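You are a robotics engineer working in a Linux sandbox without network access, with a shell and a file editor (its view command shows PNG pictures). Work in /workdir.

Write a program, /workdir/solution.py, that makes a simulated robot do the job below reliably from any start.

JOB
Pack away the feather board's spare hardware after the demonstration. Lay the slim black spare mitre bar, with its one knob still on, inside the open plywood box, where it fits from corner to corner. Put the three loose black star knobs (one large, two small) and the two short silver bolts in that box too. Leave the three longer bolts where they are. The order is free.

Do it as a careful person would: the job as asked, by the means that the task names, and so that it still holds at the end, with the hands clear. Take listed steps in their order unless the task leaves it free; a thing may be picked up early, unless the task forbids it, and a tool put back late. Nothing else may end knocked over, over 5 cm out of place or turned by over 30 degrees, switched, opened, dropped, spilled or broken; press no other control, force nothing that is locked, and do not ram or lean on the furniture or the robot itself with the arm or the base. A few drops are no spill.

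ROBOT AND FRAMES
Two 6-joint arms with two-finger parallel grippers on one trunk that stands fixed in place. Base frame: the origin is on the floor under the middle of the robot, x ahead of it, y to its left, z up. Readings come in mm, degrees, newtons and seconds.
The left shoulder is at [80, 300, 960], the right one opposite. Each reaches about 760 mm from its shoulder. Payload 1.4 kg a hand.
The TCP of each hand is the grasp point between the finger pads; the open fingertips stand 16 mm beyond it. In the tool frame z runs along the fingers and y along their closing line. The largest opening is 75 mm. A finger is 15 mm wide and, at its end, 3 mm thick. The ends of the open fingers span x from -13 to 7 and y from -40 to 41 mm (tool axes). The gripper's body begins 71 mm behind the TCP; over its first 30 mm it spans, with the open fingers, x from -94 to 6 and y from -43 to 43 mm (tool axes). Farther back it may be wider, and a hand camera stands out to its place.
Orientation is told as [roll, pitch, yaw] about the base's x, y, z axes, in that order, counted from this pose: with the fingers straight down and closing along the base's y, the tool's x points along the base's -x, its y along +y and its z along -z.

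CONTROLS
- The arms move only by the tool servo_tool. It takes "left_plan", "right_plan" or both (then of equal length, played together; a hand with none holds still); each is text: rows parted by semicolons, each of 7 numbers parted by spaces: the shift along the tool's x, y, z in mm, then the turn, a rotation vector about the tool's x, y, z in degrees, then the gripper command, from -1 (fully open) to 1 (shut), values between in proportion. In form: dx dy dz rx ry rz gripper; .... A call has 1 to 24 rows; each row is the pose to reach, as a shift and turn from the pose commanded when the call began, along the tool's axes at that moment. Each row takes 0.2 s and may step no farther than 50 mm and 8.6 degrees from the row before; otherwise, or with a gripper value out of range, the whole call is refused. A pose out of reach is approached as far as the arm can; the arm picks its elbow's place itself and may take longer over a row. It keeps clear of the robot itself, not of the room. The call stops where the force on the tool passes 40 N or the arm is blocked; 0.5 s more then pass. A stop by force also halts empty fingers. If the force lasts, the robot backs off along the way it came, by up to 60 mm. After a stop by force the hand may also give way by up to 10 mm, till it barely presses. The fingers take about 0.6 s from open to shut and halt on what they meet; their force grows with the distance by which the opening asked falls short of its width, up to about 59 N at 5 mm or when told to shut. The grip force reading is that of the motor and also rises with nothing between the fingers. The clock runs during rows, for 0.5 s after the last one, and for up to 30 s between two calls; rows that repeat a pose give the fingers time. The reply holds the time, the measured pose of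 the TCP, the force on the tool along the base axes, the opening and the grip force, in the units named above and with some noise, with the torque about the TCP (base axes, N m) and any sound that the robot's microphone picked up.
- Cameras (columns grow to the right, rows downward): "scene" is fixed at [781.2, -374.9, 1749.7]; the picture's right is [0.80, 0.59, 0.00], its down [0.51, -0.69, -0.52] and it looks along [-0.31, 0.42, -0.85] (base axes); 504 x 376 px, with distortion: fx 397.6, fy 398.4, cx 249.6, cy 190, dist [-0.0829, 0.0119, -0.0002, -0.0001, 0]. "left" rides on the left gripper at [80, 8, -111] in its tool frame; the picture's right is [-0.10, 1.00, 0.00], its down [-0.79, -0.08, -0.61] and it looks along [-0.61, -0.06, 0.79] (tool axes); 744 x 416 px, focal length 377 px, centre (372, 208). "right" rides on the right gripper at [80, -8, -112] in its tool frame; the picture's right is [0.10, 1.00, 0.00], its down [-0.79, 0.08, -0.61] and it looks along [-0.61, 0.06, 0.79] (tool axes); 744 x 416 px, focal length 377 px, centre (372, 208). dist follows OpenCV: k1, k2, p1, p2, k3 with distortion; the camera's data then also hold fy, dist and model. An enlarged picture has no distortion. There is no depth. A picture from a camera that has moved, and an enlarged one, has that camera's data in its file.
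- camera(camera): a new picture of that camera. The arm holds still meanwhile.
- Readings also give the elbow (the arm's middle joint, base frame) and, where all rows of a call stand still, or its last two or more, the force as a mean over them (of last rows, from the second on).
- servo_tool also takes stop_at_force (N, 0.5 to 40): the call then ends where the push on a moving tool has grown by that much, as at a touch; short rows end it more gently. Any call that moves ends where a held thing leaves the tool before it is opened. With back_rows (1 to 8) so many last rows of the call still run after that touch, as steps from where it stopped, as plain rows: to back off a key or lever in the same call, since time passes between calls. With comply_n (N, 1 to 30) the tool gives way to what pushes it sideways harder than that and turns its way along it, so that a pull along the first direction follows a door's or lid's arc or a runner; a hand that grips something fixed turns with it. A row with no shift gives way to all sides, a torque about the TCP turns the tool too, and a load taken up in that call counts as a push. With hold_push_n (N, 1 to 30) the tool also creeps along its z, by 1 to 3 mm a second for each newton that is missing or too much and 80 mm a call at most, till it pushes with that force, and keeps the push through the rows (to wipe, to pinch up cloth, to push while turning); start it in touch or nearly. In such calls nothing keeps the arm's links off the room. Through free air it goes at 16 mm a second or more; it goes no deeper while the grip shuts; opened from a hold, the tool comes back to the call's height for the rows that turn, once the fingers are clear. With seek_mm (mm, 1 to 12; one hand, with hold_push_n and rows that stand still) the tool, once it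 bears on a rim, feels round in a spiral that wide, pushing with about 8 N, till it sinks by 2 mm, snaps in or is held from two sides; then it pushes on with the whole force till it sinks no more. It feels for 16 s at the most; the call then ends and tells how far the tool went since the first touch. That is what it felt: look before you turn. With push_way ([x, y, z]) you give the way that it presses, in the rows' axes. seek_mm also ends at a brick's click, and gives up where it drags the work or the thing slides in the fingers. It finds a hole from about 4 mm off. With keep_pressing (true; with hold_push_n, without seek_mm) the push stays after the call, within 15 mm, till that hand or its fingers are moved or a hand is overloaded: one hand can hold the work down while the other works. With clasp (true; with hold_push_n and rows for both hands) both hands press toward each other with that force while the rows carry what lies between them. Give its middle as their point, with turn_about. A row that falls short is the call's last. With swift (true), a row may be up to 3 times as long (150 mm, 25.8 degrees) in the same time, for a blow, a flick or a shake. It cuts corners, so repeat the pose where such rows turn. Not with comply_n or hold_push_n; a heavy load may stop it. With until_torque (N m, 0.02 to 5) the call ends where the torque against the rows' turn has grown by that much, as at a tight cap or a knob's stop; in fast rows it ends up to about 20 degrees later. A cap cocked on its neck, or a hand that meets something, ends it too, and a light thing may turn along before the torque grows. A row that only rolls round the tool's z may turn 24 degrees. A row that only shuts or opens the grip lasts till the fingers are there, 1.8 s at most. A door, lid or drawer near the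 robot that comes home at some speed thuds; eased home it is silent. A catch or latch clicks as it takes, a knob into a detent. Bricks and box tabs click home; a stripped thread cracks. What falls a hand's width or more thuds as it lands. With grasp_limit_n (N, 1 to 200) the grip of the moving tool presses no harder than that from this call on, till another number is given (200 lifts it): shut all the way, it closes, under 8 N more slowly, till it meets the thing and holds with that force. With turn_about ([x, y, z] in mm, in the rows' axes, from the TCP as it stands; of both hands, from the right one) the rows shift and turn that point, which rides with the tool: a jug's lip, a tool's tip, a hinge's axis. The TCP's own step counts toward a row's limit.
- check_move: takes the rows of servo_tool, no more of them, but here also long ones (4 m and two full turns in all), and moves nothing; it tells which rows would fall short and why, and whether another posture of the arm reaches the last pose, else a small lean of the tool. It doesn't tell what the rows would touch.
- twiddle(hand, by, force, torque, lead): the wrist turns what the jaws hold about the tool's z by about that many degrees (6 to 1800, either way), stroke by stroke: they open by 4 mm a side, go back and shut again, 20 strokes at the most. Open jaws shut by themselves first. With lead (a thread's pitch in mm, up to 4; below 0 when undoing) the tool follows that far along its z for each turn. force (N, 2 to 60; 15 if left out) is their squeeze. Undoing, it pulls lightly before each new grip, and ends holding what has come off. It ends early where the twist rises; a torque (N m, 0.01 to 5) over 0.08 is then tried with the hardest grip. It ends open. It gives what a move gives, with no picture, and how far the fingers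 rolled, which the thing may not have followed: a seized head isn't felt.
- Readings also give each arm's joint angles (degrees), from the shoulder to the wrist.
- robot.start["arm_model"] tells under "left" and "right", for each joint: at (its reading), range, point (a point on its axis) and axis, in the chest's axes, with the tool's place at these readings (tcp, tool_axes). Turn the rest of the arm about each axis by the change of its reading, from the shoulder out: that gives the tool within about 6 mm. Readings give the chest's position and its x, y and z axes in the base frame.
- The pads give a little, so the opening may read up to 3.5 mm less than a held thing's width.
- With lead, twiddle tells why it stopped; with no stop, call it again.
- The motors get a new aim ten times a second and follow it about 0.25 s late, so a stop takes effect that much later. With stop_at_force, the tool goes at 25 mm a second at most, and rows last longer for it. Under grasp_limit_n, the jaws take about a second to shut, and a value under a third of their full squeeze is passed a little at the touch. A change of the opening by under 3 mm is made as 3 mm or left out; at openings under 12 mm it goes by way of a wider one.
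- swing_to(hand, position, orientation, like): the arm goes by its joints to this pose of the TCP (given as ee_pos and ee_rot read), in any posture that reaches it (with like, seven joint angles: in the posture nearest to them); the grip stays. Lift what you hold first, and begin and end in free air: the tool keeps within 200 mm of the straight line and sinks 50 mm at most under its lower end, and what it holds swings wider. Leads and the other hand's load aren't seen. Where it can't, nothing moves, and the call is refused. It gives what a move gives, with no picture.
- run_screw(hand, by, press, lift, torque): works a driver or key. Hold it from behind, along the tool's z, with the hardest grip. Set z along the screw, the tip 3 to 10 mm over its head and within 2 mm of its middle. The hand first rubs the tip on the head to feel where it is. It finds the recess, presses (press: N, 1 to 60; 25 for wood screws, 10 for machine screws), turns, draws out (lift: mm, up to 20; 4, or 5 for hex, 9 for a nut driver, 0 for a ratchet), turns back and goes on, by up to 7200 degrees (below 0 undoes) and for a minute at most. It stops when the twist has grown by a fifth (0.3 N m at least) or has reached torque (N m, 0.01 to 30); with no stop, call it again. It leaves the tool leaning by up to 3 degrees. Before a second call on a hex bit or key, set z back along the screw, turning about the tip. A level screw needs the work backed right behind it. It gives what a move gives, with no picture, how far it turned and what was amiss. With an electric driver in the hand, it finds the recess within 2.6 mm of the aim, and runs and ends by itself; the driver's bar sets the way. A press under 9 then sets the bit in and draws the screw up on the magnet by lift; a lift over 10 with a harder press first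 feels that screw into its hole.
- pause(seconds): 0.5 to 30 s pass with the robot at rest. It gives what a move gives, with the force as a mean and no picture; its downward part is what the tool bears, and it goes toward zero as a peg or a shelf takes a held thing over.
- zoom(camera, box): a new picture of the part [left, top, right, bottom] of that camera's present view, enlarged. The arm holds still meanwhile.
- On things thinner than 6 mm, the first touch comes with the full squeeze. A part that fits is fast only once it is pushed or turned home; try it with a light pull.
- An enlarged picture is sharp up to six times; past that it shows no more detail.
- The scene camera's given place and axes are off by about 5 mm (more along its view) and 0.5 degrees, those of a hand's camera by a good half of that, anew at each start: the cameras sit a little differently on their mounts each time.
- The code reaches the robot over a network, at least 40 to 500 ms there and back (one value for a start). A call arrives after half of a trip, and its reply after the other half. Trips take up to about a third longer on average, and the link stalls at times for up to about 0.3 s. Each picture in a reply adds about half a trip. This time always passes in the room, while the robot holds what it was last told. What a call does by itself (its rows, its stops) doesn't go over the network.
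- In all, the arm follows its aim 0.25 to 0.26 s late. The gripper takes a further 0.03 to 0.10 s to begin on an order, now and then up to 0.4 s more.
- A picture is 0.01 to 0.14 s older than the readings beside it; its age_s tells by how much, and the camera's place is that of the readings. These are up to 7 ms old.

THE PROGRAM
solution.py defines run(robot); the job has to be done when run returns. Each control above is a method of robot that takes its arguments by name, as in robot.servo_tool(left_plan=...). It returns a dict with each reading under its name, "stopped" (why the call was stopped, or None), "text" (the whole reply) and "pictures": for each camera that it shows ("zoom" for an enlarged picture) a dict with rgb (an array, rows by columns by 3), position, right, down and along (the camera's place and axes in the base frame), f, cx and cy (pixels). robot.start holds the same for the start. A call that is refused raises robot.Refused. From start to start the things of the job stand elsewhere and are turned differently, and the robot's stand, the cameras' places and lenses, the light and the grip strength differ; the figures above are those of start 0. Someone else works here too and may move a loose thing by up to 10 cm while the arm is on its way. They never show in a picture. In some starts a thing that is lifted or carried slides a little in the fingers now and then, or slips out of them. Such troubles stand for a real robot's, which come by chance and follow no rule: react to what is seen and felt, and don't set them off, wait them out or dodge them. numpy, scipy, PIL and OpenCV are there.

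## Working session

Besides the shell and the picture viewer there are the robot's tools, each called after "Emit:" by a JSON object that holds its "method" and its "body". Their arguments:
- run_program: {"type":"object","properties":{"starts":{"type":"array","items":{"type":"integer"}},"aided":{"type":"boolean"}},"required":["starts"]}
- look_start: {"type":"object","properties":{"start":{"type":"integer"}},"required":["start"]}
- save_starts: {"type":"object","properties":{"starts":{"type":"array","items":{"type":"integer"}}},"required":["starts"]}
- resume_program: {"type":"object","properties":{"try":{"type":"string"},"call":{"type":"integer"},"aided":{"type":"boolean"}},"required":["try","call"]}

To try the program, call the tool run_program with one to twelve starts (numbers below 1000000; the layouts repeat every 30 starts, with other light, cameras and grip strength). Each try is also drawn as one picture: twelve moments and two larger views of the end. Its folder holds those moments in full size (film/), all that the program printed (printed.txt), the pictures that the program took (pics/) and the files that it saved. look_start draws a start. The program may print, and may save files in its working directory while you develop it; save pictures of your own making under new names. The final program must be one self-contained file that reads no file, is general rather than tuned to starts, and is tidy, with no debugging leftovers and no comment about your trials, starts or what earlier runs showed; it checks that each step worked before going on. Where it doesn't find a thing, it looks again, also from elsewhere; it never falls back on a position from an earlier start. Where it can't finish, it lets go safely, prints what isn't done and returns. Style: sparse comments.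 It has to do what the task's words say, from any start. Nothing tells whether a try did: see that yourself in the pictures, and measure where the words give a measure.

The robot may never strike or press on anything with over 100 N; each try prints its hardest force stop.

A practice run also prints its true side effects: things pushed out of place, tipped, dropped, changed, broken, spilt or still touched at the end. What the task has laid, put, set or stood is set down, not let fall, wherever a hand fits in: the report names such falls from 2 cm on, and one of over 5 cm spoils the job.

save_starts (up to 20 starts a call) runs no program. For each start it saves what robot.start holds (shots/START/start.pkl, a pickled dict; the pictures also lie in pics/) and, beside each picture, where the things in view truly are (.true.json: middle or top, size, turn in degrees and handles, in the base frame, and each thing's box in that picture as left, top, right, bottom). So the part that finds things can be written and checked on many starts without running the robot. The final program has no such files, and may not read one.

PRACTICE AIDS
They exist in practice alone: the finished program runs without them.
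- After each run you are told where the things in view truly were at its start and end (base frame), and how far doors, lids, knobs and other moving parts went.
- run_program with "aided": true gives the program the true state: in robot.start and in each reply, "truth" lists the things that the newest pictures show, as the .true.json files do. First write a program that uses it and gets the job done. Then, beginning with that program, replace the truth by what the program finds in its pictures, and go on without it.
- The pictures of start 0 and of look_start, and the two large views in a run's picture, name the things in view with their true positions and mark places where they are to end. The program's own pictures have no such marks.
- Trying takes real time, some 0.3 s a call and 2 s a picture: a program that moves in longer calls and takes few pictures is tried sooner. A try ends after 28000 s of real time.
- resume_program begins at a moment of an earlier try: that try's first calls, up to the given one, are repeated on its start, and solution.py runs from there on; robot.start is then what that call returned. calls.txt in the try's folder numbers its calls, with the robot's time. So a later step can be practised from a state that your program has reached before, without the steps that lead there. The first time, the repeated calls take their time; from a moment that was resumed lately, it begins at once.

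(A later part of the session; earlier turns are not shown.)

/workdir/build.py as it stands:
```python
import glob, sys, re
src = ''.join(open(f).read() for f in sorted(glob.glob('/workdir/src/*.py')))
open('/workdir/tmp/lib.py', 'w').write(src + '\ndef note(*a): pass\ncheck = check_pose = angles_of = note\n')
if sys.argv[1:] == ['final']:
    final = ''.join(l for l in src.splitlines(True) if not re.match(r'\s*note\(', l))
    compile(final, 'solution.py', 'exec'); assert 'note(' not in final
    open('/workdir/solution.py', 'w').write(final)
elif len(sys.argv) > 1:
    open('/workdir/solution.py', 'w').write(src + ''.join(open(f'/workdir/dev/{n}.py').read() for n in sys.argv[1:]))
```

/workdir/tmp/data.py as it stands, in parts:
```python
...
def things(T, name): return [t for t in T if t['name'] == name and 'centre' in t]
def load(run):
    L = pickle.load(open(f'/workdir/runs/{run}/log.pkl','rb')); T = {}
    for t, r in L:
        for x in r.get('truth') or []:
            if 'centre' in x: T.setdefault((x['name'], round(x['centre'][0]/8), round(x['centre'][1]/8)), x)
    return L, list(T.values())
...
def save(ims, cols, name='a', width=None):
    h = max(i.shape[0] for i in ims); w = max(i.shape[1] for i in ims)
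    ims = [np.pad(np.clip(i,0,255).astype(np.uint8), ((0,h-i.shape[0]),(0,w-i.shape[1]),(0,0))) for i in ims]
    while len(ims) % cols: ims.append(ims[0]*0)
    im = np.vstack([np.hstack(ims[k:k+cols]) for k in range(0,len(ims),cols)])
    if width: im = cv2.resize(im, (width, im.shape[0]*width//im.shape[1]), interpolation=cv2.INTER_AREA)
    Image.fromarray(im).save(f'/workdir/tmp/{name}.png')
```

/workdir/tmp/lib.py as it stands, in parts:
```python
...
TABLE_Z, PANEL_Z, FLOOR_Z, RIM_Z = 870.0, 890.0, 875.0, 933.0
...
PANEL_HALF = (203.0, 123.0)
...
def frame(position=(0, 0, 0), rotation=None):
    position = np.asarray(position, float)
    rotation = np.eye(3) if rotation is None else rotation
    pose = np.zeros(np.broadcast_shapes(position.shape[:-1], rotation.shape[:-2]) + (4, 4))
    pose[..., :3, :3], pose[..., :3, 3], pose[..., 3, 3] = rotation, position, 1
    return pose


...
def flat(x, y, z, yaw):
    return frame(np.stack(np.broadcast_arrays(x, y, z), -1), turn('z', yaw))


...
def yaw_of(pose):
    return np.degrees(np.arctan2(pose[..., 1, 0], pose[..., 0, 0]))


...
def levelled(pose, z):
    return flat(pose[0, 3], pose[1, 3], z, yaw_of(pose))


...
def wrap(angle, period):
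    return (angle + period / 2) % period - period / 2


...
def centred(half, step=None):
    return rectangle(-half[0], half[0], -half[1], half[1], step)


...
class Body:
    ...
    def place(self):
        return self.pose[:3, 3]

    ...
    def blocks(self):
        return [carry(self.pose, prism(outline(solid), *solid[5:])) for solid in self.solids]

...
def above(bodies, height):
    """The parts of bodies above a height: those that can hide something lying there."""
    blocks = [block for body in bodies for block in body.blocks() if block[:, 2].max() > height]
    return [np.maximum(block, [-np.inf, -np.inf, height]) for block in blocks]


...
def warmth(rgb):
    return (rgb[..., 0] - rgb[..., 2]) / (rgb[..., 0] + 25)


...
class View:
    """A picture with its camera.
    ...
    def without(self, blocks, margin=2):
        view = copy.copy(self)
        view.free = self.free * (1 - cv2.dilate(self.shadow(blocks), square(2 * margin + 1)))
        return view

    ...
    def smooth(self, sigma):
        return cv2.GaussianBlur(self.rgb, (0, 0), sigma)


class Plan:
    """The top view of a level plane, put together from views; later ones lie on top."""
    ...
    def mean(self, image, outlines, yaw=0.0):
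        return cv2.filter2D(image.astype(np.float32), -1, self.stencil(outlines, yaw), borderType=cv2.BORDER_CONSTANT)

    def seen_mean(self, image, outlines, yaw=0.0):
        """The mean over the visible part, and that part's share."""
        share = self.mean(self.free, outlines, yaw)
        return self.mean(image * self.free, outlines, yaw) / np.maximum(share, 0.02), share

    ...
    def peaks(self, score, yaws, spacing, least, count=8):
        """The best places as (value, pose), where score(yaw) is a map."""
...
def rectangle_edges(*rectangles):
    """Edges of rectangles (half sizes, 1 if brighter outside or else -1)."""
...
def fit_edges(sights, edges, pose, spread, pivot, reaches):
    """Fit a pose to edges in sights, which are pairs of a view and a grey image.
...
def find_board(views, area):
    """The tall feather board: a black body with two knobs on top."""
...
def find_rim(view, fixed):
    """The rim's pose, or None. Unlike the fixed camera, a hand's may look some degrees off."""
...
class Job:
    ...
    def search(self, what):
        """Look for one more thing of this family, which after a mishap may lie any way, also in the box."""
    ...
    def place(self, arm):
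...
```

```bash
cd /workdir && cat src/b_view.py; ls shots | wc -l; ls shots | tr '\n' ' '; ls runs | wc -l; df -h /workdir | tail -1; free -g | head -2; nproc
```

```text
# ---------------------------------------------------------------- pictures

def camera_pose(picture):
    axes = np.array([picture['right'], picture['down'], picture['along']], float).T
    return frame(picture['position'], Rotation.from_matrix(axes).as_matrix())


def square(size):
    return np.ones((size, size), np.uint8)


def warmth(rgb):
    return (rgb[..., 0] - rgb[..., 2]) / (rgb[..., 0] + 25)


def lightness(rgb):
    return np.log(rgb.mean(-1) + 12)


class View:
    """A picture with its camera.

    `free` marks the pixels that show the room, and `cover` tells below which height things are hidden there.
    """

    def __init__(self, picture, correction=np.eye(4)):
        self.rgb = np.array(picture['rgb'], np.float32)
        self.pose = correction @ camera_pose(picture)
        self.focal = np.array([picture['f'], picture.get('fy', picture['f'])])
        self.centre = np.array([picture['cx'], picture['cy']])
        self.lens = picture.get('dist')
        self.size = np.array(self.rgb.shape[1::-1])
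        self.free, self.cover = np.ones(self.rgb.shape[:2], np.uint8), np.zeros(self.rgb.shape[:2])

    def project(self, points):
        local = (points - self.pose[:3, 3]) @ self.pose[:3, :3]
        xy = np.clip(local[..., :2] / np.maximum(local[..., 2:], 5), -20, 20)
        if self.lens is not None:
            r2 = np.minimum((xy ** 2).sum(-1, keepdims=True), 1.5)
            xy = xy * (1 + r2 * (self.lens[0] + r2 * (self.lens[1] + r2 * self.lens[4])))
        return xy * self.focal + self.centre - 0.5

    def lookup(self, image, pixels):
        column, row = np.moveaxis(np.rint(pixels).astype(int), -1, 0)
        inside = (column >= 0) & (row >= 0) & (column < self.size[0]) & (row < self.size[1])
        return image[row * inside, column * inside] * inside

    def sees(self, points):
        return self.lookup(self.free, self.project(points)) > 0

    def grain(self, point):
        """Size of a pixel at the point."""
        return np.linalg.norm(point - self.pose[:3, 3]) / self.focal[0]

    def shadow(self, blocks):
        """Mask of the pixels covered by convex blocks."""
        mask = np.zeros_like(self.free)
        for block in blocks:
            if ((block - self.pose[:3, 3]) @ self.pose[:3, 2]).max() > 5:
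                hull = cv2.convexHull(np.rint(16 * self.project(block)).astype(np.int32))
                cv2.fillConvexPoly(mask, hull, 1, shift=4)
        return mask

    def without(self, blocks, margin=2):
        view = copy.copy(self)
        view.free = self.free * (1 - cv2.dilate(self.shadow(blocks), square(2 * margin + 1)))
        return view

    def past(self, bodies):
        view = copy.copy(self)
        view.cover = np.max([z * self.shadow(above(bodies, z)) for z in np.arange(TABLE_Z + 4, RIM_Z, 5)], 0)
        return view

    def smooth(self, sigma):
        return cv2.GaussianBlur(self.rgb, (0, 0), sigma)


class Plan:
    """The top view of a level plane, put together from views; later ones lie on top."""

    def __init__(self, views, z, area, step):
        self.z, self.step = z, step
        x, y = np.meshgrid(np.arange(area[0], area[1], step), np.arange(area[2], area[3], step))
        self.points = np.stack([x, y, np.full_like(x, z)], -1)
        self.rgb = np.zeros(x.shape + (3,), np.float32)
        self.free, self.covered = np.zeros((2,) + x.shape, bool)
        for view in views:
            pixels = view.project(self.points).astype(np.float32)
            blur = 0.4 * step / view.grain(self.points[len(x) // 2, x.shape[1] // 2])
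            part = cv2.remap(view.smooth(max(blur, 0.3)), pixels, None, cv2.INTER_LINEAR,
                             borderMode=cv2.BORDER_REPLICATE)
            free, covered = view.lookup(view.free, pixels) > 0, view.lookup(np.ones_like(view.free), pixels) > 0
            use = free | covered & ~self.free | ~self.covered
            self.rgb[use] = part[use]
            self.free |= free
            self.covered |= covered

    def blurred(self, image, sigma):
        return cv2.GaussianBlur(image, (0, 0), sigma / self.step)

    def stencil(self, outlines, yaw=0.0):
        """Averaging kernel for what lies within an odd number of the outlines."""
        half = int(max(np.linalg.norm(o, axis=1).max() for o in outlines) / self.step) + 2
        kernel = np.zeros((8 * half + 4,) * 2, np.float32)
        cv2.fillPoly(kernel, [np.rint(4 * (o @ turn('z', yaw)[:2, :2].T / self.step + half) + 1.5).astype(np.int32)
                              for o in outlines], 1)
        kernel = cv2.resize(kernel, (2 * half + 1,) * 2, interpolation=cv2.INTER_AREA)
        return kernel / kernel.sum()

    def mean(self, image, outlines, yaw=0.0):
        return cv2.filter2D(image.astype(np.float32), -1, self.stencil(outlines, yaw), borderType=cv2.BORDER_CONSTANT)

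    def seen_mean(self, image, outlines, yaw=0.0):
        """The mean over the visible part, and that part's share."""
        share = self.mean(self.free, outlines, yaw)
        return self.mean(image * self.free, outlines, yaw) / np.maximum(share, 0.02), share

    def sample(self, image, points):
        column, row = np.moveaxis((points[..., :2] - self.points[0, 0, :2]) / self.step, -1, 0)
        return map_coordinates(image.astype(np.float32), [row, column], order=1)

    def peaks(self, score, yaws, spacing, least, count=8):
        """The best places as (value, pose), where score(yaw) is a map."""
        best, angles, found = np.full(self.free.shape, -np.inf), np.zeros(self.free.shape), []
        for yaw in yaws:
            values = score(yaw)
            angles[values > best] = yaw
            best = np.maximum(best, values)
        while len(found) < count and best.max() > least:
            at = np.unravel_index(best.argmax(), best.shape)
            found.append((float(best[at]), flat(*self.points[at], angles[at])))
            best[np.linalg.norm(self.points - self.points[at], axis=-1) < spacing] = -np.inf
        return found


def sides(half, count):
    """Points on a rectangle's sides, with the sides' directions and outward normals."""
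    t = np.linspace(-0.94, 0.94, count)[:, None]
    points, along, outward = [], [], []
    for x, y in ((1, 0), (0, 1), (-1, 0), (0, -1)):
        points.append((np.array([x, y]) + t * [-y, x]) * half)
        along.append(np.tile([-y, x, 0.0], (count, 1)))
        outward.append(np.tile([x, y, 0.0], (count, 1)))
    return at_height(np.vstack(points), 0.0), np.vstack(along), np.vstack(outward)


def rectangle_edges(*rectangles):
    """Edges of rectangles (half sizes, 1 if brighter outside or else -1)."""
    parts = [(*sides(half, 36), sign) for half, sign in rectangles]
    points, along, bright = (np.vstack(part) for part in zip(*[(p, a, sign * o) for p, a, o, sign in parts]))

    def edges(view, pose):
        pixels, ahead, aside = (view.project(carry(pose, points + step)) for step in (0, along, bright))
        normals = unit((ahead - pixels)[:, ::-1] * [1, -1])
        return points, normals * np.sign(((aside - pixels) * normals).sum(1))[:, None]

    return edges


def silhouette_edges(solids):
    """Edges of a dark body's outline."""
    points = np.vstack([prism(outline(solid, 2), *np.linspace(*solid[5:], 7 if solid[4] else 2)) for solid in solids])

    def edges(view, pose):
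        mask = cv2.GaussianBlur(view.shadow(Body('', pose, solids).blocks()).astype(np.float32), (0, 0), 1.5)
        pixels = view.project(carry(pose, points))
        cover, down, right = (map_coordinates(image, pixels.T[::-1], order=1) for image in (mask, *np.gradient(mask)))
        rim = np.flatnonzero((cover > 0.2) & (cover < 0.72))
        rim = rim[np.unique(pixels[rim] // 2, axis=0, return_index=True)[1]]
        return points[rim], -unit(np.c_[right, down][rim])

    return edges


def find_edges(view, image, pixels, normals, reach):
    """Search along the normals for the nearest strong step up in the image."""
    offsets = np.arange(-reach - 1, reach + 1.01, 0.25)
    line = pixels[:, None] + offsets[:, None] * normals[:, None]
    profile = map_coordinates(image, [line[..., 1], line[..., 0]], order=1, mode='nearest')
    step, offsets = profile[:, 8:] - profile[:, :-8], offsets[4:-4]
    best = (step * np.exp(-0.5 * (offsets / reach) ** 2)).argmax(1)
    seen = view.lookup(view.free, line).all(1)
    return pixels + offsets[best, None] * normals, seen, seen & (step[np.arange(len(best)), best] > 9)


Fit = namedtuple('Fit', 'pose share count')


def fit_edges(sights, edges, pose, spread, pivot, reaches):
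    """Fit a pose to edges in sights, which are pairs of a view and a grey image.

    The spread of the shift and of the turn about the pivot is given along the pose's own axes.
    Returns the pose with the share and number of the visible edge points that agree.
    """
    step, pivot, spread = np.zeros(6), carry(inverse(pose), pivot[None])[0], np.array(spread, float)

    def moved(step):
        return pose @ nudged(np.eye(4), step, pivot)

    def misfit(step):
        return np.concatenate([((view.project(carry(moved(step), points)) - found) * normals).sum(1)
                               for view, points, found, normals in matches])

    def cost(step):
        error = misfit(step) / max(0.7, reach / 5)
        return np.r_[np.sign(error) * np.sqrt(np.log1p(error ** 2)), 1.5 * step / spread]

    for reach in reaches:
        matches, visible = [], 0
        for view, image in sights:
            points, normals = edges(view, moved(step))
            found, seen, good = find_edges(view, image, view.project(carry(moved(step), points)), normals, reach)
            matches.append((view, points[good], found[good], normals[good]))
            visible += seen.sum()
        step = least_squares(cost, step, x_scale=spread, max_nfev=15).x
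    agree = int((np.abs(misfit(step)) < 0.47 * reaches[-1]).sum())
    return Fit(moved(step), agree / max(visible, 1), agree)


40
0 1 10 11 12 13 14 15 16 17 18 19 2 20 21 22 23 24 25 26 27 28 29 3 30 31 32 33 34 35 36 37 38 39 4 5 6 7 8 9 176
/dev/vda        252G   25G   57G  31% /
               total        used        free      shared  buff/cache   available
Mem:               3           0           3           0           0           3
2
```

```bash
cd /workdir && cat tmp/data.py; cat tmp/views.py; cat dev/rec.py | head -70; ls runs/*/log.pkl | wc -l; du -sh runs | tail -1
```

```text
import sys, pickle, json, glob; sys.path.insert(0,'/workdir/tmp')
from lib import *
from PIL import Image
np.set_printoptions(suppress=True, linewidth=200, precision=2)
def things(T, name): return [t for t in T if t['name'] == name and 'centre' in t]
def load(run):
    L = pickle.load(open(f'/workdir/runs/{run}/log.pkl','rb')); T = {}
    for t, r in L:
        for x in r.get('truth') or []:
            if 'centre' in x: T.setdefault((x['name'], round(x['centre'][0]/8), round(x['centre'][1]/8)), x)
    return L, list(T.values())
def read_pose(r, h): return frame(r[h+'_ee_pos'], turn('xyz', *r[h+'_ee_rot']) @ FINGERS_DOWN)
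def true_box(T):
    b = things(T,'plywood box')[0]; return flat(b['centre'][0], b['centre'][1], RIM_Z, b['yaw'])
def save(ims, cols, name='a', width=None):
    h = max(i.shape[0] for i in ims); w = max(i.shape[1] for i in ims)
    ims = [np.pad(np.clip(i,0,255).astype(np.uint8), ((0,h-i.shape[0]),(0,w-i.shape[1]),(0,0))) for i in ims]
    while len(ims) % cols: ims.append(ims[0]*0)
    im = np.vstack([np.hstack(ims[k:k+cols]) for k in range(0,len(ims),cols)])
    if width: im = cv2.resize(im, (width, im.shape[0]*width//im.shape[1]), interpolation=cv2.INTER_AREA)
    Image.fromarray(im).save(f'/workdir/tmp/{name}.png')
from data import *
RUNS=['008_start1','008_start5','008_start10','008_start13','008_start15','008_start29']
def calibrated(run):
    L,T=load(run); tb=true_box(T); out=[]; H=[]; last=None
    ch={h:Chain(L[0][1]['arm_model'][h],np.array(L[0][1]['chest position'])) for h in('left','right')}
    for t,r in L:
        if 'left_ee_pos' in r: last=r
        for h in ('left','right'):
            if t!='start' and h in r.get('pictures',{}):
                tool=read_pose(last,h)
                H.append((t,h,View(r['pictures'][h]).without([carry(tool,b) for b in hand_blocks(last[h+'_opening'])],7),tool,last))
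    for side in ('left','right'):
        obs=[]
        for t,h,v,tool,last in H:
            if h!=side or v.sees(carry(tb,sides(BOX_OUTER,10)[0])).mean()<0.55: continue
            sp=np.array([9,9,9,3,3,3.]); p=align_box(v,tb,sp,tool[:3,3]); p,share,n=fit_box(v,p,sp,tool[:3,3])
            if share>.9: obs.append((np.array(last[h+'_joint angles'])[ch[h].joints],tb@inverse(p)@tool))
        def res(x): return np.r_[np.concatenate([difference(shifted(ch[side].pose(q+x[:6]),x[6:]),m)/[2,2,2,.3,.3,.3] for q,m in obs]),x[:6]/2,x[6:]/3]
        x=least_squares(res,np.zeros(9)).x
        for t,h,v,tool,last in H:
            if h==side:
                true=shifted(ch[h].pose(np.array(last[h+'_joint angles'])[ch[h].joints]+x[:6]),x[6:])
                v.pose=true@inverse(tool)@v.pose; v.rgb=v.rgb.astype(np.uint8); out.append((t,v,true))
    return out,T
def wire(im,v,blocks,scale=1,off=(0,0),col=(0,255,0)):
    for b in blocks:
        n=len(b)//2
        for i,j in [(k,(k+1)%n) for k in range(n)]+[(n+k,n+(k+1)%n) for k in range(n)]+([(k,n+k) for k in range(n)] if n<9 else []):
            seg=np.linspace(b[i],b[j],8)
            if ((seg-v.pose[:3,3])@v.pose[:3,2]).min()<10: continue
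            q=(v.project(seg)+.5-off)*scale-.5
            cv2.polylines(im,[np.rint(q*16).astype(np.int32)],False,col,1,cv2.LINE_AA,4)
def gam(rgb,g=.55): return (255*(np.clip(rgb,0,255)/255.)**g).astype(np.uint8)
def hands():
    C=pickle.load(open('/workdir/tmp/cal.pkl','rb'))
    for V,T in C.values():
        for t,v,_ in V: v.rgb=v.rgb.astype(np.float32)
    return C
if __name__=='__main__':
    C={r:calibrated(r) for r in RUNS}
    pickle.dump(C,open('/workdir/tmp/cal.pkl','wb'))
    print([(t,p[:3,3].round()) for t,v,p in C[RUNS[0]][0]])


import pickle, time, traceback
class Rec:
    def __init__(s, robot):
        s._r = robot; s.start = robot.start; s.Refused = robot.Refused; s.log = [('start', {}, robot.start)]; s.truth = robot.start.get('truth')
    def __getattr__(s, name):
        def call(**kw):
            r = getattr(s._r, name)(**kw); s.log.append((name, kw, r))
            if r.get('truth'): s.truth = r['truth']
            return r
        return call
    def save(s): pickle.dump(s.log, open('log.pkl', 'wb'))
def note(*a):
    with open('notes.txt', 'a') as f, np.printoptions(precision=1, suppress=True, linewidth=200): print(*a, file=f)
119
23G	runs
```

View /workdir/runs/057_start248/pics/006_scene.png

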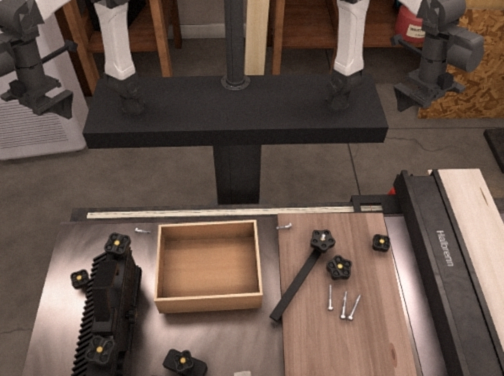

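```bash
cd /workdir && python3 build.py && cat runs/057_start248/pics/006_scene.json | head -c 700; echo; cat runs/057_start248/pics/007_zoom.json | head -c 600; echo; ls shots/0 shots/0/pics; head -c 600 shots/0/pics/000_scene.true.json; ls -d runs/*/pics/006_scene.png | wc -l
```

```text
{"position": [1056.1, -1.6, 1733.2], "right": [0.0275, 0.9996, 0.0], "down": [0.789, -0.0217, -0.614], "along": [-0.6138, 0.0169, -0.7893], "f": 442.7, "cx": 249.6, "cy": 190.0, "fy": 443.6, "dist": [-0.0829, 0.0119, -0.0002, -0.0001, 0], "model": "radial", "age_s": 0.123}
{"position": [1056.1, -1.6, 1733.2], "right": [0.0275, 0.9996, 0.0], "down": [0.789, -0.0217, -0.614], "along": [-0.6138, 0.0169, -0.7893], "f": 1279.1, "cx": 687.9, "cy": 64.9, "age_s": 0.077}
shots/0:
pics
start.pkl

shots/0/pics:
000_left.json
000_left.png
000_left.true.json
000_right.json
000_right.png
000_right.true.json
000_scene.json
000_scene.png
000_scene.true.json
{"time_s": 0.0, "things": [{"name": "spare mitre bar", "centre": [589.0, 127.0, 918.0], "size": [215.0, 19.0, 56.0], "yaw": 144.0, "tilt": 0, "foot_top_z": [890.0, 946.0], "box": [291, 153, 327, 231]}, {"name": "plywood box", "top": [510.0, -70.0, 875.0], "size": [194.0, 160.0], "yaw": 90.0}, {"name": "large star knob", "centre": [577.0, 210.0, 905.0], "size": [52.0, 53.0, 30.0], "yaw": 110.0, "tilt": 0, "foot_top_z": [890.0, 920.0], "handles": [[578.0, 208.0, 911.0]], "box": [311, 156, 332, 176]}, {"name": "plywood box", "centre": [510.0, -70.0, 901.0], "size": [210.0, 175.0, 63.0], "yaw": 90145
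```

```bash
cd /workdir && cat > tmp/t98.py <<'EOF'
"""builds tmp/wide.pkl: first-survey inputs of all distinct recorded starts"""
from data import *
import os,re
def pic(f):
    p=json.load(open(f[:-4]+'.json')); p['rgb']=cv2.imread(f)[...,::-1].copy(); return p
def truth(layout):
    T=[]
    for s in ('scene','left','right'): T+=json.load(open(f'/workdir/shots/{layout}/pics/000_{s}.true.json'))['things']
    return T
out={}
for f in sorted(glob.glob('/workdir/runs/*/pics/006_scene.png')):
    d=os.path.dirname(f); m=re.search(r'start(\d+)',d)
    if not m: continue
    n=int(m.group(1))
    z=[]
    for k in range(7,16):
        g=f'{d}/{k:03d}_zoom.png'
        if not os.path.exists(g): break
        z.append(g)
    if z: out[n]=(f,z)
print(len(out),sorted(out))
pickle.dump(out,open('/workdir/tmp/wide.pkl','wb'))
for l in range(30):
    T=truth(l); b=things(T,'plywood box')[0]; p=things(T,'walnut panel'); k=things(T,'tall board far knob'); bar=things(T,'spare mitre bar')[0]
    print(l,b['centre'][:2],p and (p[0]['centre'][:2],p[0]['yaw']),k and k[0]['centre'][:2],bar['centre'][:2])
EOF
cd tmp && python3 t98.py
```

```text
103 [0, 1, 3, 5, 6, 8, 9, 10, 11, 12, 13, 14, 15, 18, 22, 29, 30, 31, 32, 33, 34, 35, 36, 37, 38, 41, 42, 43, 44, 46, 47, 52, 56, 62, 63, 64, 67, 76, 77, 79, 80, 81, 83, 84, 85, 101, 102, 103, 104, 105, 106, 107, 108, 109, 110, 111, 112, 113, 114, 115, 116, 117, 118, 119, 120, 121, 122, 210, 211, 212, 213, 214, 216, 217, 218, 219, 220, 223, 224, 225, 226, 227, 228, 229, 230, 231, 232, 233, 234, 235, 236, 237, 238, 239, 248, 257, 258, 262, 267, 269, 299, 329, 359]
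0 [510.0, -70.0] ([627.0, 208.0], 88.0) [570.0, -227.0] [589.0, 127.0]
1 [506.0, -27.0] ([627.0, 258.0], 88.0) [570.0, -177.0] [589.0, 177.0]
2 [550.0, -17.0] ([627.0, 258.0], 88.0) [570.0, -177.0] [589.0, 177.0]
3 [510.0, -20.0] ([627.0, 258.0], 88.0) [570.0, -177.0] [589.0, 177.0]
4 [591.0, -73.0] ([627.0, 208.0], 88.0) [570.0, -227.0] [589.0, 127.0]
5 [510.0, -20.0] ([627.0, 258.0], 88.0) [570.0, -177.0] [589.0, 177.0]
6 [528.0, -8.0] ([627.0, 258.0], 88.0) [570.0, -177.0] [589.0, 177.0]
7 [551.0, 34.0] ([677.0, 308.0], 88.0) [620.0, -127.0] [639.0, 227.0]
8 [608.0, -63.0] ([677.0, 208.0], 88.0) [620.0, -227.0] [639.0, 127.0]
9 [623.0, -21.0] ([677.0, 258.0], 88.0) [620.0, -177.0] [639.0, 177.0]
10 [597.0, -60.0] ([677.0, 208.0], 88.0) [620.0, -227.0] [639.0, 127.0]
11 [510.0, -20.0] ([627.0, 258.0], 88.0) [570.0, -177.0] [589.0, 177.0]
12 [579.0, -69.0] ([677.0, 208.0], 88.0) [620.0, -227.0] [639.0, 127.0]
13 [547.0, 39.0] ([627.0, 308.0], 88.0) [570.0, -127.0] [589.0, 227.0]
14 [508.0, 49.0] ([627.0, 308.0], 88.0) [570.0, -127.0] [589.0, 227.0]
15 [469.0, 37.0] ([577.0, 308.0], 88.0) [520.0, -127.0] [539.0, 227.0]
16 [547.0, -30.0] ([577.0, 258.0], 88.0) [520.0, -177.0] [539.0, 177.0]
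17 [510.0, -70.0] ([627.0, 208.0], 88.0) [570.0, -227.0] [589.0, 127.0]
18 [569.0, -125.0] ([627.0, 158.0], 88.0) [570.0, -277.0] [589.0, 77.0]
19 [536.0, 1.0] ([627.0, 308.0], 88.0) [570.0, -127.0] [589.0, 227.0]
20 [484.0, -28.0] ([627.0, 258.0], 88.0) [570.0, -177.0] [589.0, 177.0]
21 [510.0, -20.0] ([627.0, 258.0], 88.0) [570.0, -177.0] [589.0, 177.0]
22 [577.0, -31.0] ([677.0, 258.0], 88.0) [620.0, -177.0] [639.0, 177.0]
23 [510.0, -20.0] ([627.0, 258.0], 88.0) [570.0, -177.0] [589.0, 177.0]
24 [510.0, -20.0] ([627.0, 258.0], 88.0) [570.0, -177.0] [589.0, 177.0]
25 [518.0, -9.0] ([627.0, 258.0], 88.0) [570.0, -177.0] [589.0, 177.0]
26 [510.0, 30.0] ([627.0, 308.0], 88.0) [570.0, -127.0] [589.0, 227.0]
27 [591.0, -36.0] ([677.0, 258.0], 88.0) [620.0, -177.0] [639.0, 177.0]
28 [470.0, -32.0] ([577.0, 258.0], 88.0) [520.0, -177.0] [539.0, 177.0]
29 [635.0, 35.0] ([677.0, 308.0], 88.0) [620.0, -127.0] [639.0, 227.0]
```

```bash
cd /workdir && cat > tmp/t99.py <<'EOF'
"""caches box and board of the first survey for all starts in wide.pkl -> tmp/wide2.pkl"""
from data import *
from multiprocessing import Pool
import lib
cv2.setNumThreads(1)
def pic(f):
    p=json.load(open(f[:-4]+'.json')); p['rgb']=cv2.imread(f)[...,::-1].copy(); return p
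W=pickle.load(open('/workdir/tmp/wide.pkl','rb'))
def one(n):
    f,z=W[n]; view=View(pic(f)); rim=find_rim(view,True)
    if rim is None: return n,None
    ray=rim[:3,3]-view.pose[:3,3]; error=frame(ray*(RIM_Z-rim[2,3])/ray[2]); box=levelled(error@rim,RIM_Z); view.pose=error@view.pose
    scene=[view]
    for g in z:
        p=View(pic(g),error); s=p.focal[0]/view.focal[0]; c=(view.centre-p.centre/s).round().astype(int).clip(0); size=view.size//3
        p.rgb*=np.median(view.rgb[c[1]:c[1]+size[1],c[0]:c[0]+size[0]])/np.median(p.rgb); scene.append(p)
    board=find_board(scene,(400,900,-450,0))
    return n,(f,error,box,board and board.pose)
if __name__=='__main__':
    with Pool(2) as P: R=dict(P.map(one,sorted(W)))
    pickle.dump(R,open('/workdir/tmp/wide2.pkl','wb'))
    print([n for n,r in R.items() if r is None or r[3] is None])
EOF
cd tmp && time python3 t99.py
cat > t100.py <<'EOF'
"""panel candidates on all recorded starts"""
from data import *
from multiprocessing import Pool
from t99 import pic
cv2.setNumThreads(1)
R=pickle.load(open('/workdir/tmp/wide2.pkl','rb'))
def tp(n):
    T=json.load(open(f'/workdir/shots/{n%30}/pics/000_scene.true.json'))['things']
    for s in ('left','right'): T+=json.load(open(f'/workdir/shots/{n%30}/pics/000_{s}.true.json'))['things']
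    return np.array(things(T,'walnut panel')[0]['centre'][:2]),np.array(things(T,'plywood box')[0]['centre'][:2])
def get(n):
    f,error,box,board=R[n]; view=View(pic(f),error); box=Body('box',box); board=Body('tall board',board)
    return view.without([np.vstack(above([box],PANEL_Z))]+board.blocks()),box,board
def one(n):
    view,box,board=get(n); P,B=tp(n); P=P+box.place[:2]-B
    plan=Plan([view],PANEL_Z,(300,1000,-100,600),4.0); red=np.clip(plan.rgb[...,0]-plan.rgb[...,2],0,40)
    def score(yaw):
        inside,share=plan.seen_mean(red,[centred(PANEL_HALF)],yaw)
        outside=plan.seen_mean(red,[centred(PANEL_HALF),centred(np.add(PANEL_HALF,24))],yaw)[0]
        return (inside-outside)*np.minimum(share/0.4,1)
    rgb=view.smooth(0.9); sights,edges=[(view,rgb[...,0]-rgb[...,2])],rectangle_edges((PANEL_HALF,-1)); out=[]
    for v,peak in plan.peaks(score,yaw_of(board.pose)+np.arange(-16,17,2.0),50,4,3):
        for pose in peak@flat(np.arange(-30,31,15),0,0,0):
            fit=fit_edges(sights,edges,pose,(15,15,0.1,0.01,0.01,3),pose[:3,3],(5,3)); out.append((v,fit.share,fit.count,*(fit.pose[:2,3]-P),wrap(yaw_of(fit.pose)+2,180)))
    return n,np.array(out),board.place[:2]-P
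if __name__=='__main__':
    with Pool(2) as Pl: O=Pl.map(one,sorted(R))
    pickle.dump(O,open('/workdir/tmp/o100.pkl','wb'))
    for n,o,b in O:
        good=np.hypot(o[:,3],o[:,4])<12; best=o[o[:,1].argmax()]
        g=o[good][o[good,1].argmax()] if good.any() else None; w=o[~good][o[~good,1].argmax()] if (~good).any() else None
        if g is None or (w is not None and w[1]>g[1]-0.2): print(n,'good',g,'wrong',w)
    b=np.array([o[2] for o in O]); print(b.mean(0),b.min(0),b.max(0))
EOF
time python3 t100.py
```

```text
[]
1 good [19.14  0.65 93.    1.07 -0.36  0.5 ] wrong [16.42  0.49 52.   78.35 -2.17  0.55]
18 good [22.15  0.71 70.    4.11 -1.01 -0.14] wrong [17.47  0.58 48.   94.5  -4.4  -0.17]
31 good [19.43  0.88 85.    3.45 -1.23 -0.04] wrong [ 19.43   0.71  72.   -18.59  -0.44  -0.06]
47 good [ 17.69   0.69 100.    -1.2   -1.04  -0.02] wrong [14.49  0.5  52.   81.7  -3.73  0.05]
106 good None wrong [ 9.79  0.4  57.    5.17 35.19 -1.03]
121 good [17.27  0.57 63.    0.59 -0.17  0.35] wrong [17.27  0.42 43.   16.87 -0.56  0.36]
211 good [17.98  0.87 73.    1.57 -0.57  0.33] wrong [ 17.98   0.77  68.   -25.     0.17   0.56]
213 good [18.18  0.66 88.    5.6  -4.   -0.15] wrong [18.18  0.49 51.   44.72 -5.37  0.13]
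220 good [14.74  0.84 76.    1.57 -0.46 -0.05] wrong [ 14.74   0.79  74.   -23.31   0.54  -0.02]
227 good [20.06  0.75 73.    0.84 -0.48  0.3 ] wrong [ 20.06   0.64  63.   -14.02   0.08   0.39]
236 good [16.67  0.62 89.   -1.96  0.58  0.06] wrong [12.99  0.47 49.   71.84 -1.88  0.16]
248 good None wrong [  17.12    0.49   34.   -155.6   419.93    2.66]
258 good [ 16.08   0.74 107.     0.36   2.11   0.18] wrong [ 16.08   0.55  79.   -12.23   2.52   0.2 ]
267 good [10.09  0.54 78.   -0.71  0.21  0.34] wrong [10.09  0.4  54.   42.58 -1.14  0.26]
[ -56.37 -434.86] [ -60.52 -443.53] [ -52.05 -432.01]
real	1m26.265s
user	2m39.534s
sys	0m6.034s

real	0m21.383s
user	0m40.561s
sys	0m0.454s
```

```bash
cd /workdir/tmp && cat > t101.py <<'EOF'
from t100 import *
ims=[]
for n in map(int,sys.argv[1:]):
    view,box,board=get(n); P,B=tp(n); P=P+box.place[:2]-B
    plan=Plan([view],PANEL_Z,(P[0]-300,P[0]+300,P[1]-280,P[1]+480),2.0)
    red=plan.rgb[...,0]-plan.rgb[...,2]
    a=plan.rgb*(0.4+0.6*plan.free[...,None]); b=np.dstack([np.clip(red*4+40,0,255)]*3)*plan.free[...,None]; c=np.dstack([np.clip(warmth(plan.rgb)*500+40,0,255)]*3)*plan.free[...,None]
    cv2.putText(a,str(n),(5,20),0,.7,(255,255,0),2)
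    ims.append(np.vstack([a,b,c]))
save(ims,len(ims))
EOF
python3 t101.py 248 106 267 121 220
```

```text
(no output)
```

View /workdir/tmp/a.png

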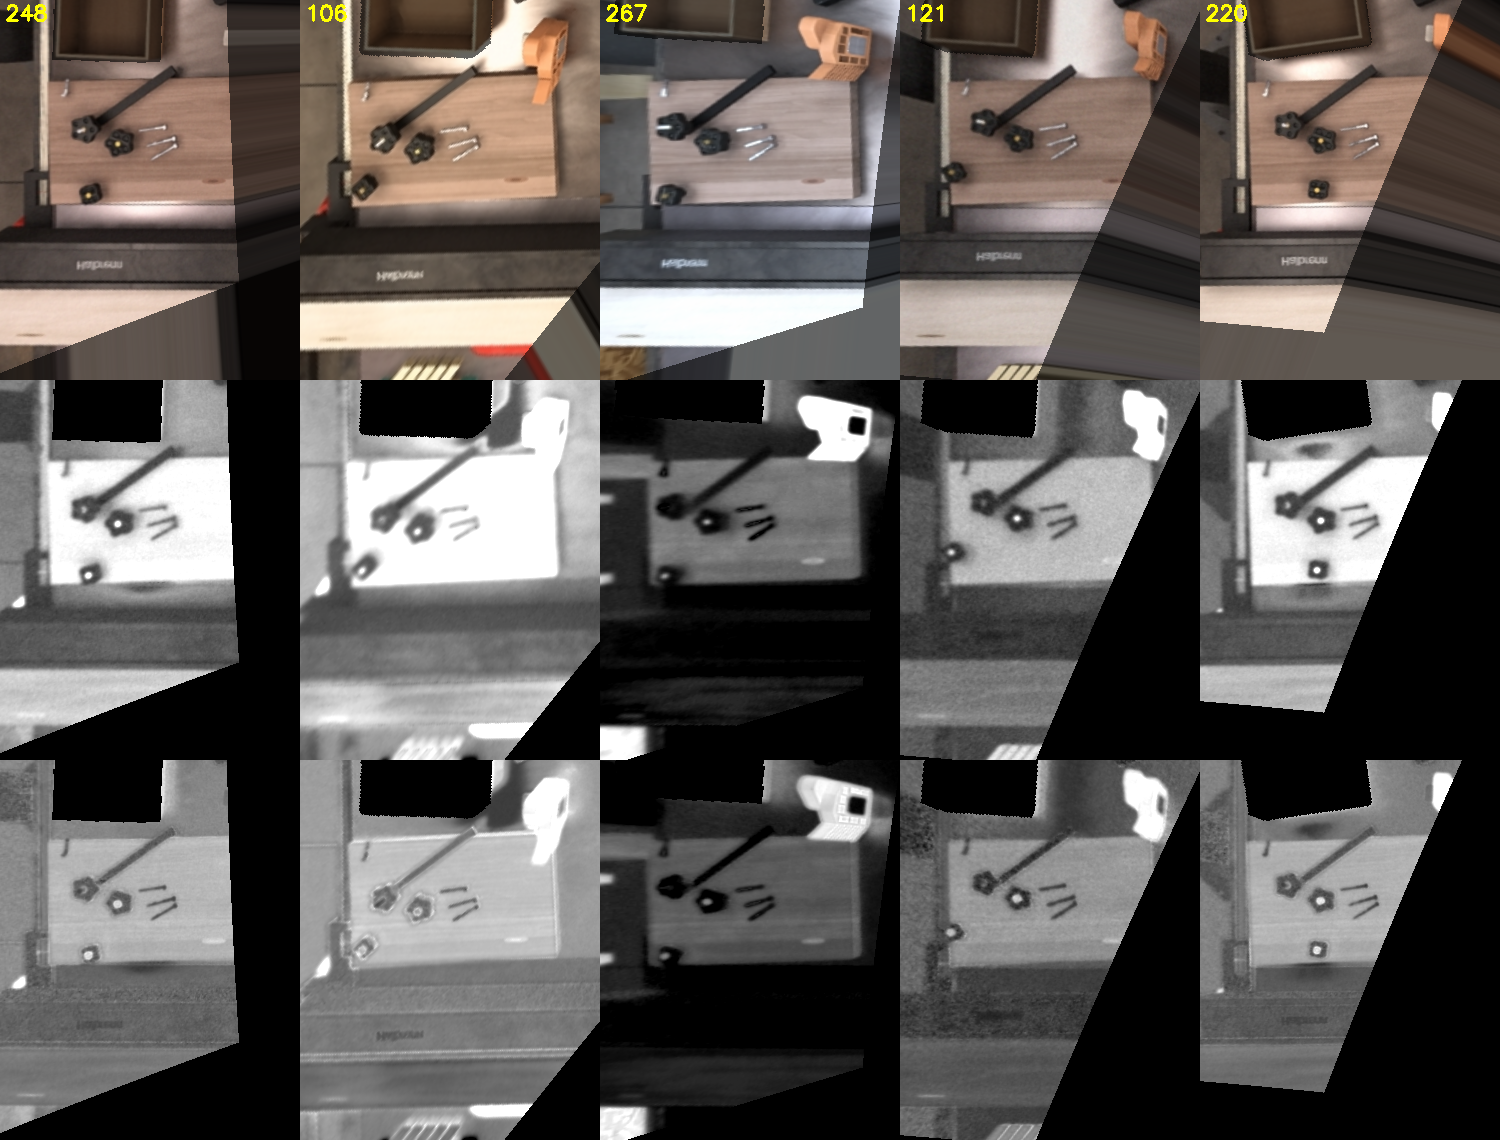

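```bash
cd /workdir/tmp && cat > t102.py <<'EOF'
from t100 import *
def fp(view, area, square, var):
    plan = Plan([view], PANEL_Z, area, 4.0)
    def tint(rgb): return np.log((rgb[..., 0] + 25) / (rgb[..., 2] + 25))
    t = tint(plan.rgb)
    red = np.clip(t, *np.percentile(t[plan.free], [20, 80]))
    def score(yaw):
        inside, share = plan.seen_mean(red, [centred(PANEL_HALF)], yaw)
        outside, so = plan.seen_mean(red, [centred(PANEL_HALF), centred(np.add(PANEL_HALF, 24))], yaw)
        return (inside - outside) * np.minimum(share / 0.4, 1)*(so>0.2)
    rgb = view.smooth(0.9)
    image = {0: rgb[..., 0] - rgb[..., 2], 1: 150*tint(rgb), 2: 250*tint(rgb), 3: rgb[...,0]-rgb[...,2]*np.median(rgb[...,0]/(rgb[...,2]+1))}[var]
    sights, edges = [(view, image)], rectangle_edges((PANEL_HALF, -1))
    out=[]
    for v, peak in plan.peaks(score, square + np.arange(-16, 17, 2.0), 50, 0.02, 3):
        out.append((v,None,peak))
        for pose in peak @ flat(np.arange(-30, 31, 15), 0, 0, 0):
            out.append((v,fit_edges(sights, edges, pose, (15, 15, 0.1, 0.01, 0.01, 3), pose[:3, 3], (5, 3)),None))
    return out
def one(n):
    view,box,board=get(n); P,B=tp(n); P=P+box.place[:2]-B; res=[]
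    for var in range(4):
        out=fp(view,(300,1000,board.place[1]+220,board.place[1]+650),yaw_of(board.pose),var)
        res.append(np.array([(v,f.share,f.count,*(f.pose[:2,3]-P),wrap(yaw_of(f.pose)+2,180)) for v,f,_ in out if f]))
    return n,res,[(v,*(p[:2,3]-P)) for v,f,p in out if not f]
if __name__=='__main__':
    with Pool(2) as Pl: O=Pl.map(one,sorted(R))
    pickle.dump(O,open('/workdir/tmp/o102.pkl','wb'))
    pk=np.array([o[2][0] for o in O]); print('first peak: value min',pk[:,0].min(),'err max',np.abs(pk[:,1:]).max(0),'p90',np.percentile(np.abs(pk[:,1:]),90,axis=0))
    for var in range(4):
        for name,key in (('share',lambda o:o[:,1]),('count',lambda o:o[:,2]),('s*c',lambda o:o[:,1]*o[:,2])):
            b=np.array([o[1][var][key(o[1][var]).argmax()] for o in O])
            print(var,name,'share min %.2f p10 %.2f'%(b[:,1].min(),np.percentile(b[:,1],10)),'err max',np.abs(b[:,3:]).max(0),'n>8:',[O[i][0] for i in np.flatnonzero(np.hypot(b[:,3],b[:,4])>8)])
EOF
time python3 t102.py
```

```text
first peak: value min 0.06547044217586517 err max [39.06 13.94] p90 [7.59 6.84]
0 share share min 0.52 p10 0.70 err max [18.55  4.68  1.13] n>8: [248]
0 count share min 0.52 p10 0.70 err max [18.55  4.68  1.13] n>8: [248]
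0 s*c share min 0.52 p10 0.70 err max [18.55  4.68  1.13] n>8: [248]
1 share share min 0.28 p10 0.48 err max [18.74 10.57  4.49] n>8: [1, 13, 15, 22, 34, 41, 47, 76, 101, 106, 122, 213, 218, 236, 237, 257, 258, 267]
1 count share min 0.28 p10 0.48 err max [18.74 10.57  4.49] n>8: [1, 9, 13, 15, 22, 34, 41, 47, 76, 101, 106, 122, 218, 236, 237, 257, 258, 267]
1 s*c share min 0.28 p10 0.48 err max [18.74 10.57  4.49] n>8: [1, 9, 13, 15, 22, 34, 41, 47, 76, 101, 106, 122, 218, 236, 237, 257, 258, 267]
2 share share min 0.50 p10 0.53 err max [17.19 10.49  2.54] n>8: [0, 1, 15, 22, 30, 34, 76, 101, 106, 122, 218, 236, 238, 258, 267]
2 count share min 0.50 p10 0.53 err max [17.19 10.49  2.54] n>8: [0, 1, 15, 22, 30, 34, 76, 101, 106, 122, 218, 236, 238, 258, 267]
2 s*c share min 0.50 p10 0.53 err max [17.19 10.49  2.54] n>8: [0, 1, 15, 22, 30, 34, 76, 101, 106, 122, 218, 236, 238, 258, 267]
3 share share min 0.24 p10 0.41 err max [36.78  6.54  2.81] n>8: [1, 9, 47, 102, 113, 210, 226, 257]
3 count share min 0.24 p10 0.41 err max [27.61  6.54  2.81] n>8: [1, 47, 102, 113, 210, 226, 257]
3 s*c share min 0.24 p10 0.41 err max [27.61  6.54  2.81] n>8: [1, 47, 102, 113, 210, 226, 257]
real	1m19.128s
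user	2m35.048s
sys	0m0.797s
```

Emit:
{"method": "save_starts", "body": {"starts": [400,401,402,403,404,405,406,407,408,409,410,411,412,413,414,415,416,417,418,419]}}

```text
shots/400: start.pkl, pics/000_scene.true.json, pics/000_right.true.json, pics/000_left.true.json
shots/401: start.pkl, pics/000_scene.true.json, pics/000_right.true.json, pics/000_left.true.json
shots/402: start.pkl, pics/000_scene.true.json, pics/000_right.true.json, pics/000_left.true.json
shots/403: start.pkl, pics/000_scene.true.json, pics/000_right.true.json, pics/000_left.true.json
shots/404: start.pkl, pics/000_scene.true.json, pics/000_right.true.json, pics/000_left.true.json
shots/405: start.pkl, pics/000_scene.true.json, pics/000_right.true.json, pics/000_left.true.json
shots/406: start.pkl, pics/000_scene.true.json, pics/000_right.true.json, pics/000_left.true.json
shots/407: start.pkl, pics/000_scene.true.json, pics/000_right.true.json, pics/000_left.true.json
shots/408: start.pkl, pics/000_scene.true.json, pics/000_right.true.json, pics/000_left.true.json
shots/409: start.pkl, pics/000_scene.true.json, pics/000_right.true.json, pics/000_left.true.json
shots/410: start.pkl, pics/000_scene.true.json, pics/000_right.true.json, pics/000_left.true.json
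shots/411: start.pkl, pics/000_scene.true.json, pics/000_right.true.json, pics/000_left.true.json
shots/412: start.pkl, pics/000_scene.true.json, pics/000_right.true.json, pics/000_left.true.json
shots/413: start.pkl, pics/000_scene.true.json, pics/000_right.true.json, pics/000_left.true.json
shots/414: start.pkl, pics/000_scene.true.json, pics/000_right.true.json, pics/000_left.true.json
shots/415: start.pkl, pics/000_scene.true.json, pics/000_right.true.json, pics/000_left.true.json
shots/416: start.pkl, pics/000_scene.true.json, pics/000_right.true.json, pics/000_left.true.json
shots/417: start.pkl, pics/000_scene.true.json, pics/000_right.true.json, pics/000_left.true.json
shots/418: start.pkl, pics/000_scene.true.json, pics/000_right.true.json, pics/000_left.true.json
shots/419: start.pkl, pics/000_scene.true.json, pics/000_right.true.json, pics/000_left.true.json
```

```bash
cd /workdir && python3 - <<'EOF'
import sys; sys.path.insert(0,'tmp')
from data import *
L=pickle.load(open('runs/057_start248/log.pkl','rb'))
for i in range(166,182):
    n,kw,r=L[i]; b=things(r.get('truth') or [],'spare mitre bar')
    print(i,n,r.get('t'),r.get('left_ee_pos'),r.get('left_ee_rot'),r.get('left_contact_force'),r.get('left_opening'),r.get('stopped'),b and (b[0]['centre'],b[0]['tilt']))
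EOF
ls runs/057_start248/pics | grep png | sed -n '75,100p' | tr '\n' ' '
```

```text
166 servo_tool 459.8 [392.7, 199.8, 1100.3] [-4.7, -26.1, -10.8] [-3.8, -0.1, -4.3] 75.1 None ([639.0, 127.0, 918.0], 0)
167 camera None None None None None None ([639.0, 127.0, 918.0], 0)
168 camera None None None None None None ([639.0, 127.0, 918.0], 0)
169 servo_tool 492.4 [553.8, 194.8, 989.4] [-5.4, -48.0, -31.5] [5.9, -1.1, 3.1] 50.0 None ([639.0, 127.0, 918.0], 0)
170 servo_tool 494.5 [597.6, 164.2, 944.0] [-5.4, -48.6, -31.5] [-9.9, 1.8, 0.0] 50.0 None ([639.0, 127.0, 918.0], 0)
171 servo_tool 495.5 [599.0, 163.4, 943.7] [-5.2, -49.0, -31.8] [-2.2, 0.6, 5.2] 50.0 None ([639.0, 127.0, 918.0], 0)
172 servo_tool 496.5 [599.6, 163.4, 943.0] [-4.9, -49.1, -31.9] [-1.0, 0.2, 4.6] 50.0 None ([639.0, 127.0, 918.0], 0)
173 camera None None None None None None ([639.0, 127.0, 918.0], 0)
174 servo_tool 498.9 [604.7, 161.2, 943.2] [-5.0, -51.3, -32.9] [-0.2, 0.2, 7.0] 50.0 None ([639.0, 127.0, 918.0], 0)
175 servo_tool 500.1 [603.1, 162.0, 940.9] [-5.1, -50.8, -32.7] [-8.5, 1.1, 7.6] 49.7 None ([639.0, 127.0, 918.0], 0)
176 servo_tool 501.2 [602.3, 162.3, 940.1] [-5.1, -50.7, -32.6] [0.5, -0.6, 9.6] 49.7 None ([639.0, 127.0, 918.0], 0)
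177 servo_tool 503.4 [536.7, 200.0, 946.1] [-9.2, -40.9, -28.2] [-1.7, -0.4, -2.4] 50.2 None ([602.0, 150.0, 935.0], 9)
178 camera None None None None None None ([601.0, 150.0, 935.0], 9)
179 servo_tool 508.1 [248.1, 439.9, 1024.9] [-3.3, -7.4, 34.7] [2.6, 1.5, 1.1] 50.2 None ([282.0, 427.0, 952.0], 69)
180 camera None None None None None None ([282.0, 427.0, 952.0], 69)
181 zoom None None None None None None ([282.0, 427.0, 952.0], 69)
126_left.png 127_scene.png 130_left.png 132_scene.png 134_scene.png 135_zoom.png 136_zoom.png 137_zoom.png 138_zoom.png 139_zoom.png 140_zoom.png 141_zoom.png 142_zoom.png 144_left.png 146_left.png 148_left.png 149_scene.png 150_scene.png 152_scene.png 153_zoom.png 154_zoom.png 155_zoom.png 156_zoom.png 157_zoom.png 158_zoom.png 159_zoom.png 
```

Emit:
{"method": "save_starts", "body": {"starts": [420,421,422,423,424,425,426,427,428,429,430,431,432,433,434,435,436,437,438,439]}}

```text
shots/420: start.pkl, pics/000_scene.true.json, pics/000_right.true.json, pics/000_left.true.json
shots/421: start.pkl, pics/000_scene.true.json, pics/000_right.true.json, pics/000_left.true.json
shots/422: start.pkl, pics/000_scene.true.json, pics/000_right.true.json, pics/000_left.true.json
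shots/423: start.pkl, pics/000_scene.true.json, pics/000_right.true.json, pics/000_left.true.json
shots/424: start.pkl, pics/000_scene.true.json, pics/000_right.true.json, pics/000_left.true.json
shots/425: start.pkl, pics/000_scene.true.json, pics/000_right.true.json, pics/000_left.true.json
shots/426: start.pkl, pics/000_scene.true.json, pics/000_right.true.json, pics/000_left.true.json
shots/427: start.pkl, pics/000_scene.true.json, pics/000_right.true.json, pics/000_left.true.json
shots/428: start.pkl, pics/000_scene.true.json, pics/000_right.true.json, pics/000_left.true.json
shots/429: start.pkl, pics/000_scene.true.json, pics/000_right.true.json, pics/000_left.true.json
shots/430: start.pkl, pics/000_scene.true.json, pics/000_right.true.json, pics/000_left.true.json
shots/431: start.pkl, pics/000_scene.true.json, pics/000_right.true.json, pics/000_left.true.json
shots/432: start.pkl, pics/000_scene.true.json, pics/000_right.true.json, pics/000_left.true.json
shots/433: start.pkl, pics/000_scene.true.json, pics/000_right.true.json, pics/000_left.true.json
shots/434: start.pkl, pics/000_scene.true.json, pics/000_right.true.json, pics/000_left.true.json
shots/435: start.pkl, pics/000_scene.true.json, pics/000_right.true.json, pics/000_left.true.json
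shots/436: start.pkl, pics/000_scene.true.json, pics/000_right.true.json, pics/000_left.true.json
shots/437: start.pkl, pics/000_scene.true.json, pics/000_right.true.json, pics/000_left.true.json
shots/438: start.pkl, pics/000_scene.true.json, pics/000_right.true.json, pics/000_left.true.json
shots/439: start.pkl, pics/000_scene.true.json, pics/000_right.true.json, pics/000_left.true.json
```

Emit:
{"method": "save_starts", "body": {"starts": [440,441,442,443,444,445,446,447,448,449,450,451,452,453,454,455,456,457,458,459]}}

```text
shots/440: start.pkl, pics/000_scene.true.json, pics/000_right.true.json, pics/000_left.true.json
shots/441: start.pkl, pics/000_scene.true.json, pics/000_right.true.json, pics/000_left.true.json
shots/442: start.pkl, pics/000_scene.true.json, pics/000_right.true.json, pics/000_left.true.json
shots/443: start.pkl, pics/000_scene.true.json, pics/000_right.true.json, pics/000_left.true.json
shots/444: start.pkl, pics/000_scene.true.json, pics/000_right.true.json, pics/000_left.true.json
shots/445: start.pkl, pics/000_scene.true.json, pics/000_right.true.json, pics/000_left.true.json
shots/446: start.pkl, pics/000_scene.true.json, pics/000_right.true.json, pics/000_left.true.json
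shots/447: start.pkl, pics/000_scene.true.json, pics/000_right.true.json, pics/000_left.true.json
shots/448: start.pkl, pics/000_scene.true.json, pics/000_right.true.json, pics/000_left.true.json
shots/449: start.pkl, pics/000_scene.true.json, pics/000_right.true.json, pics/000_left.true.json
shots/450: start.pkl, pics/000_scene.true.json, pics/000_right.true.json, pics/000_left.true.json
shots/451: start.pkl, pics/000_scene.true.json, pics/000_right.true.json, pics/000_left.true.json
shots/452: start.pkl, pics/000_scene.true.json, pics/000_right.true.json, pics/000_left.true.json
shots/453: start.pkl, pics/000_scene.true.json, pics/000_right.true.json, pics/000_left.true.json
shots/454: start.pkl, pics/000_scene.true.json, pics/000_right.true.json, pics/000_left.true.json
shots/455: start.pkl, pics/000_scene.true.json, pics/000_right.true.json, pics/000_left.true.json
shots/456: start.pkl, pics/000_scene.true.json, pics/000_right.true.json, pics/000_left.true.json
shots/457: start.pkl, pics/000_scene.true.json, pics/000_right.true.json, pics/000_left.true.json
shots/458: start.pkl, pics/000_scene.true.json, pics/000_right.true.json, pics/000_left.true.json
shots/459: start.pkl, pics/000_scene.true.json, pics/000_right.true.json, pics/000_left.true.json
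```

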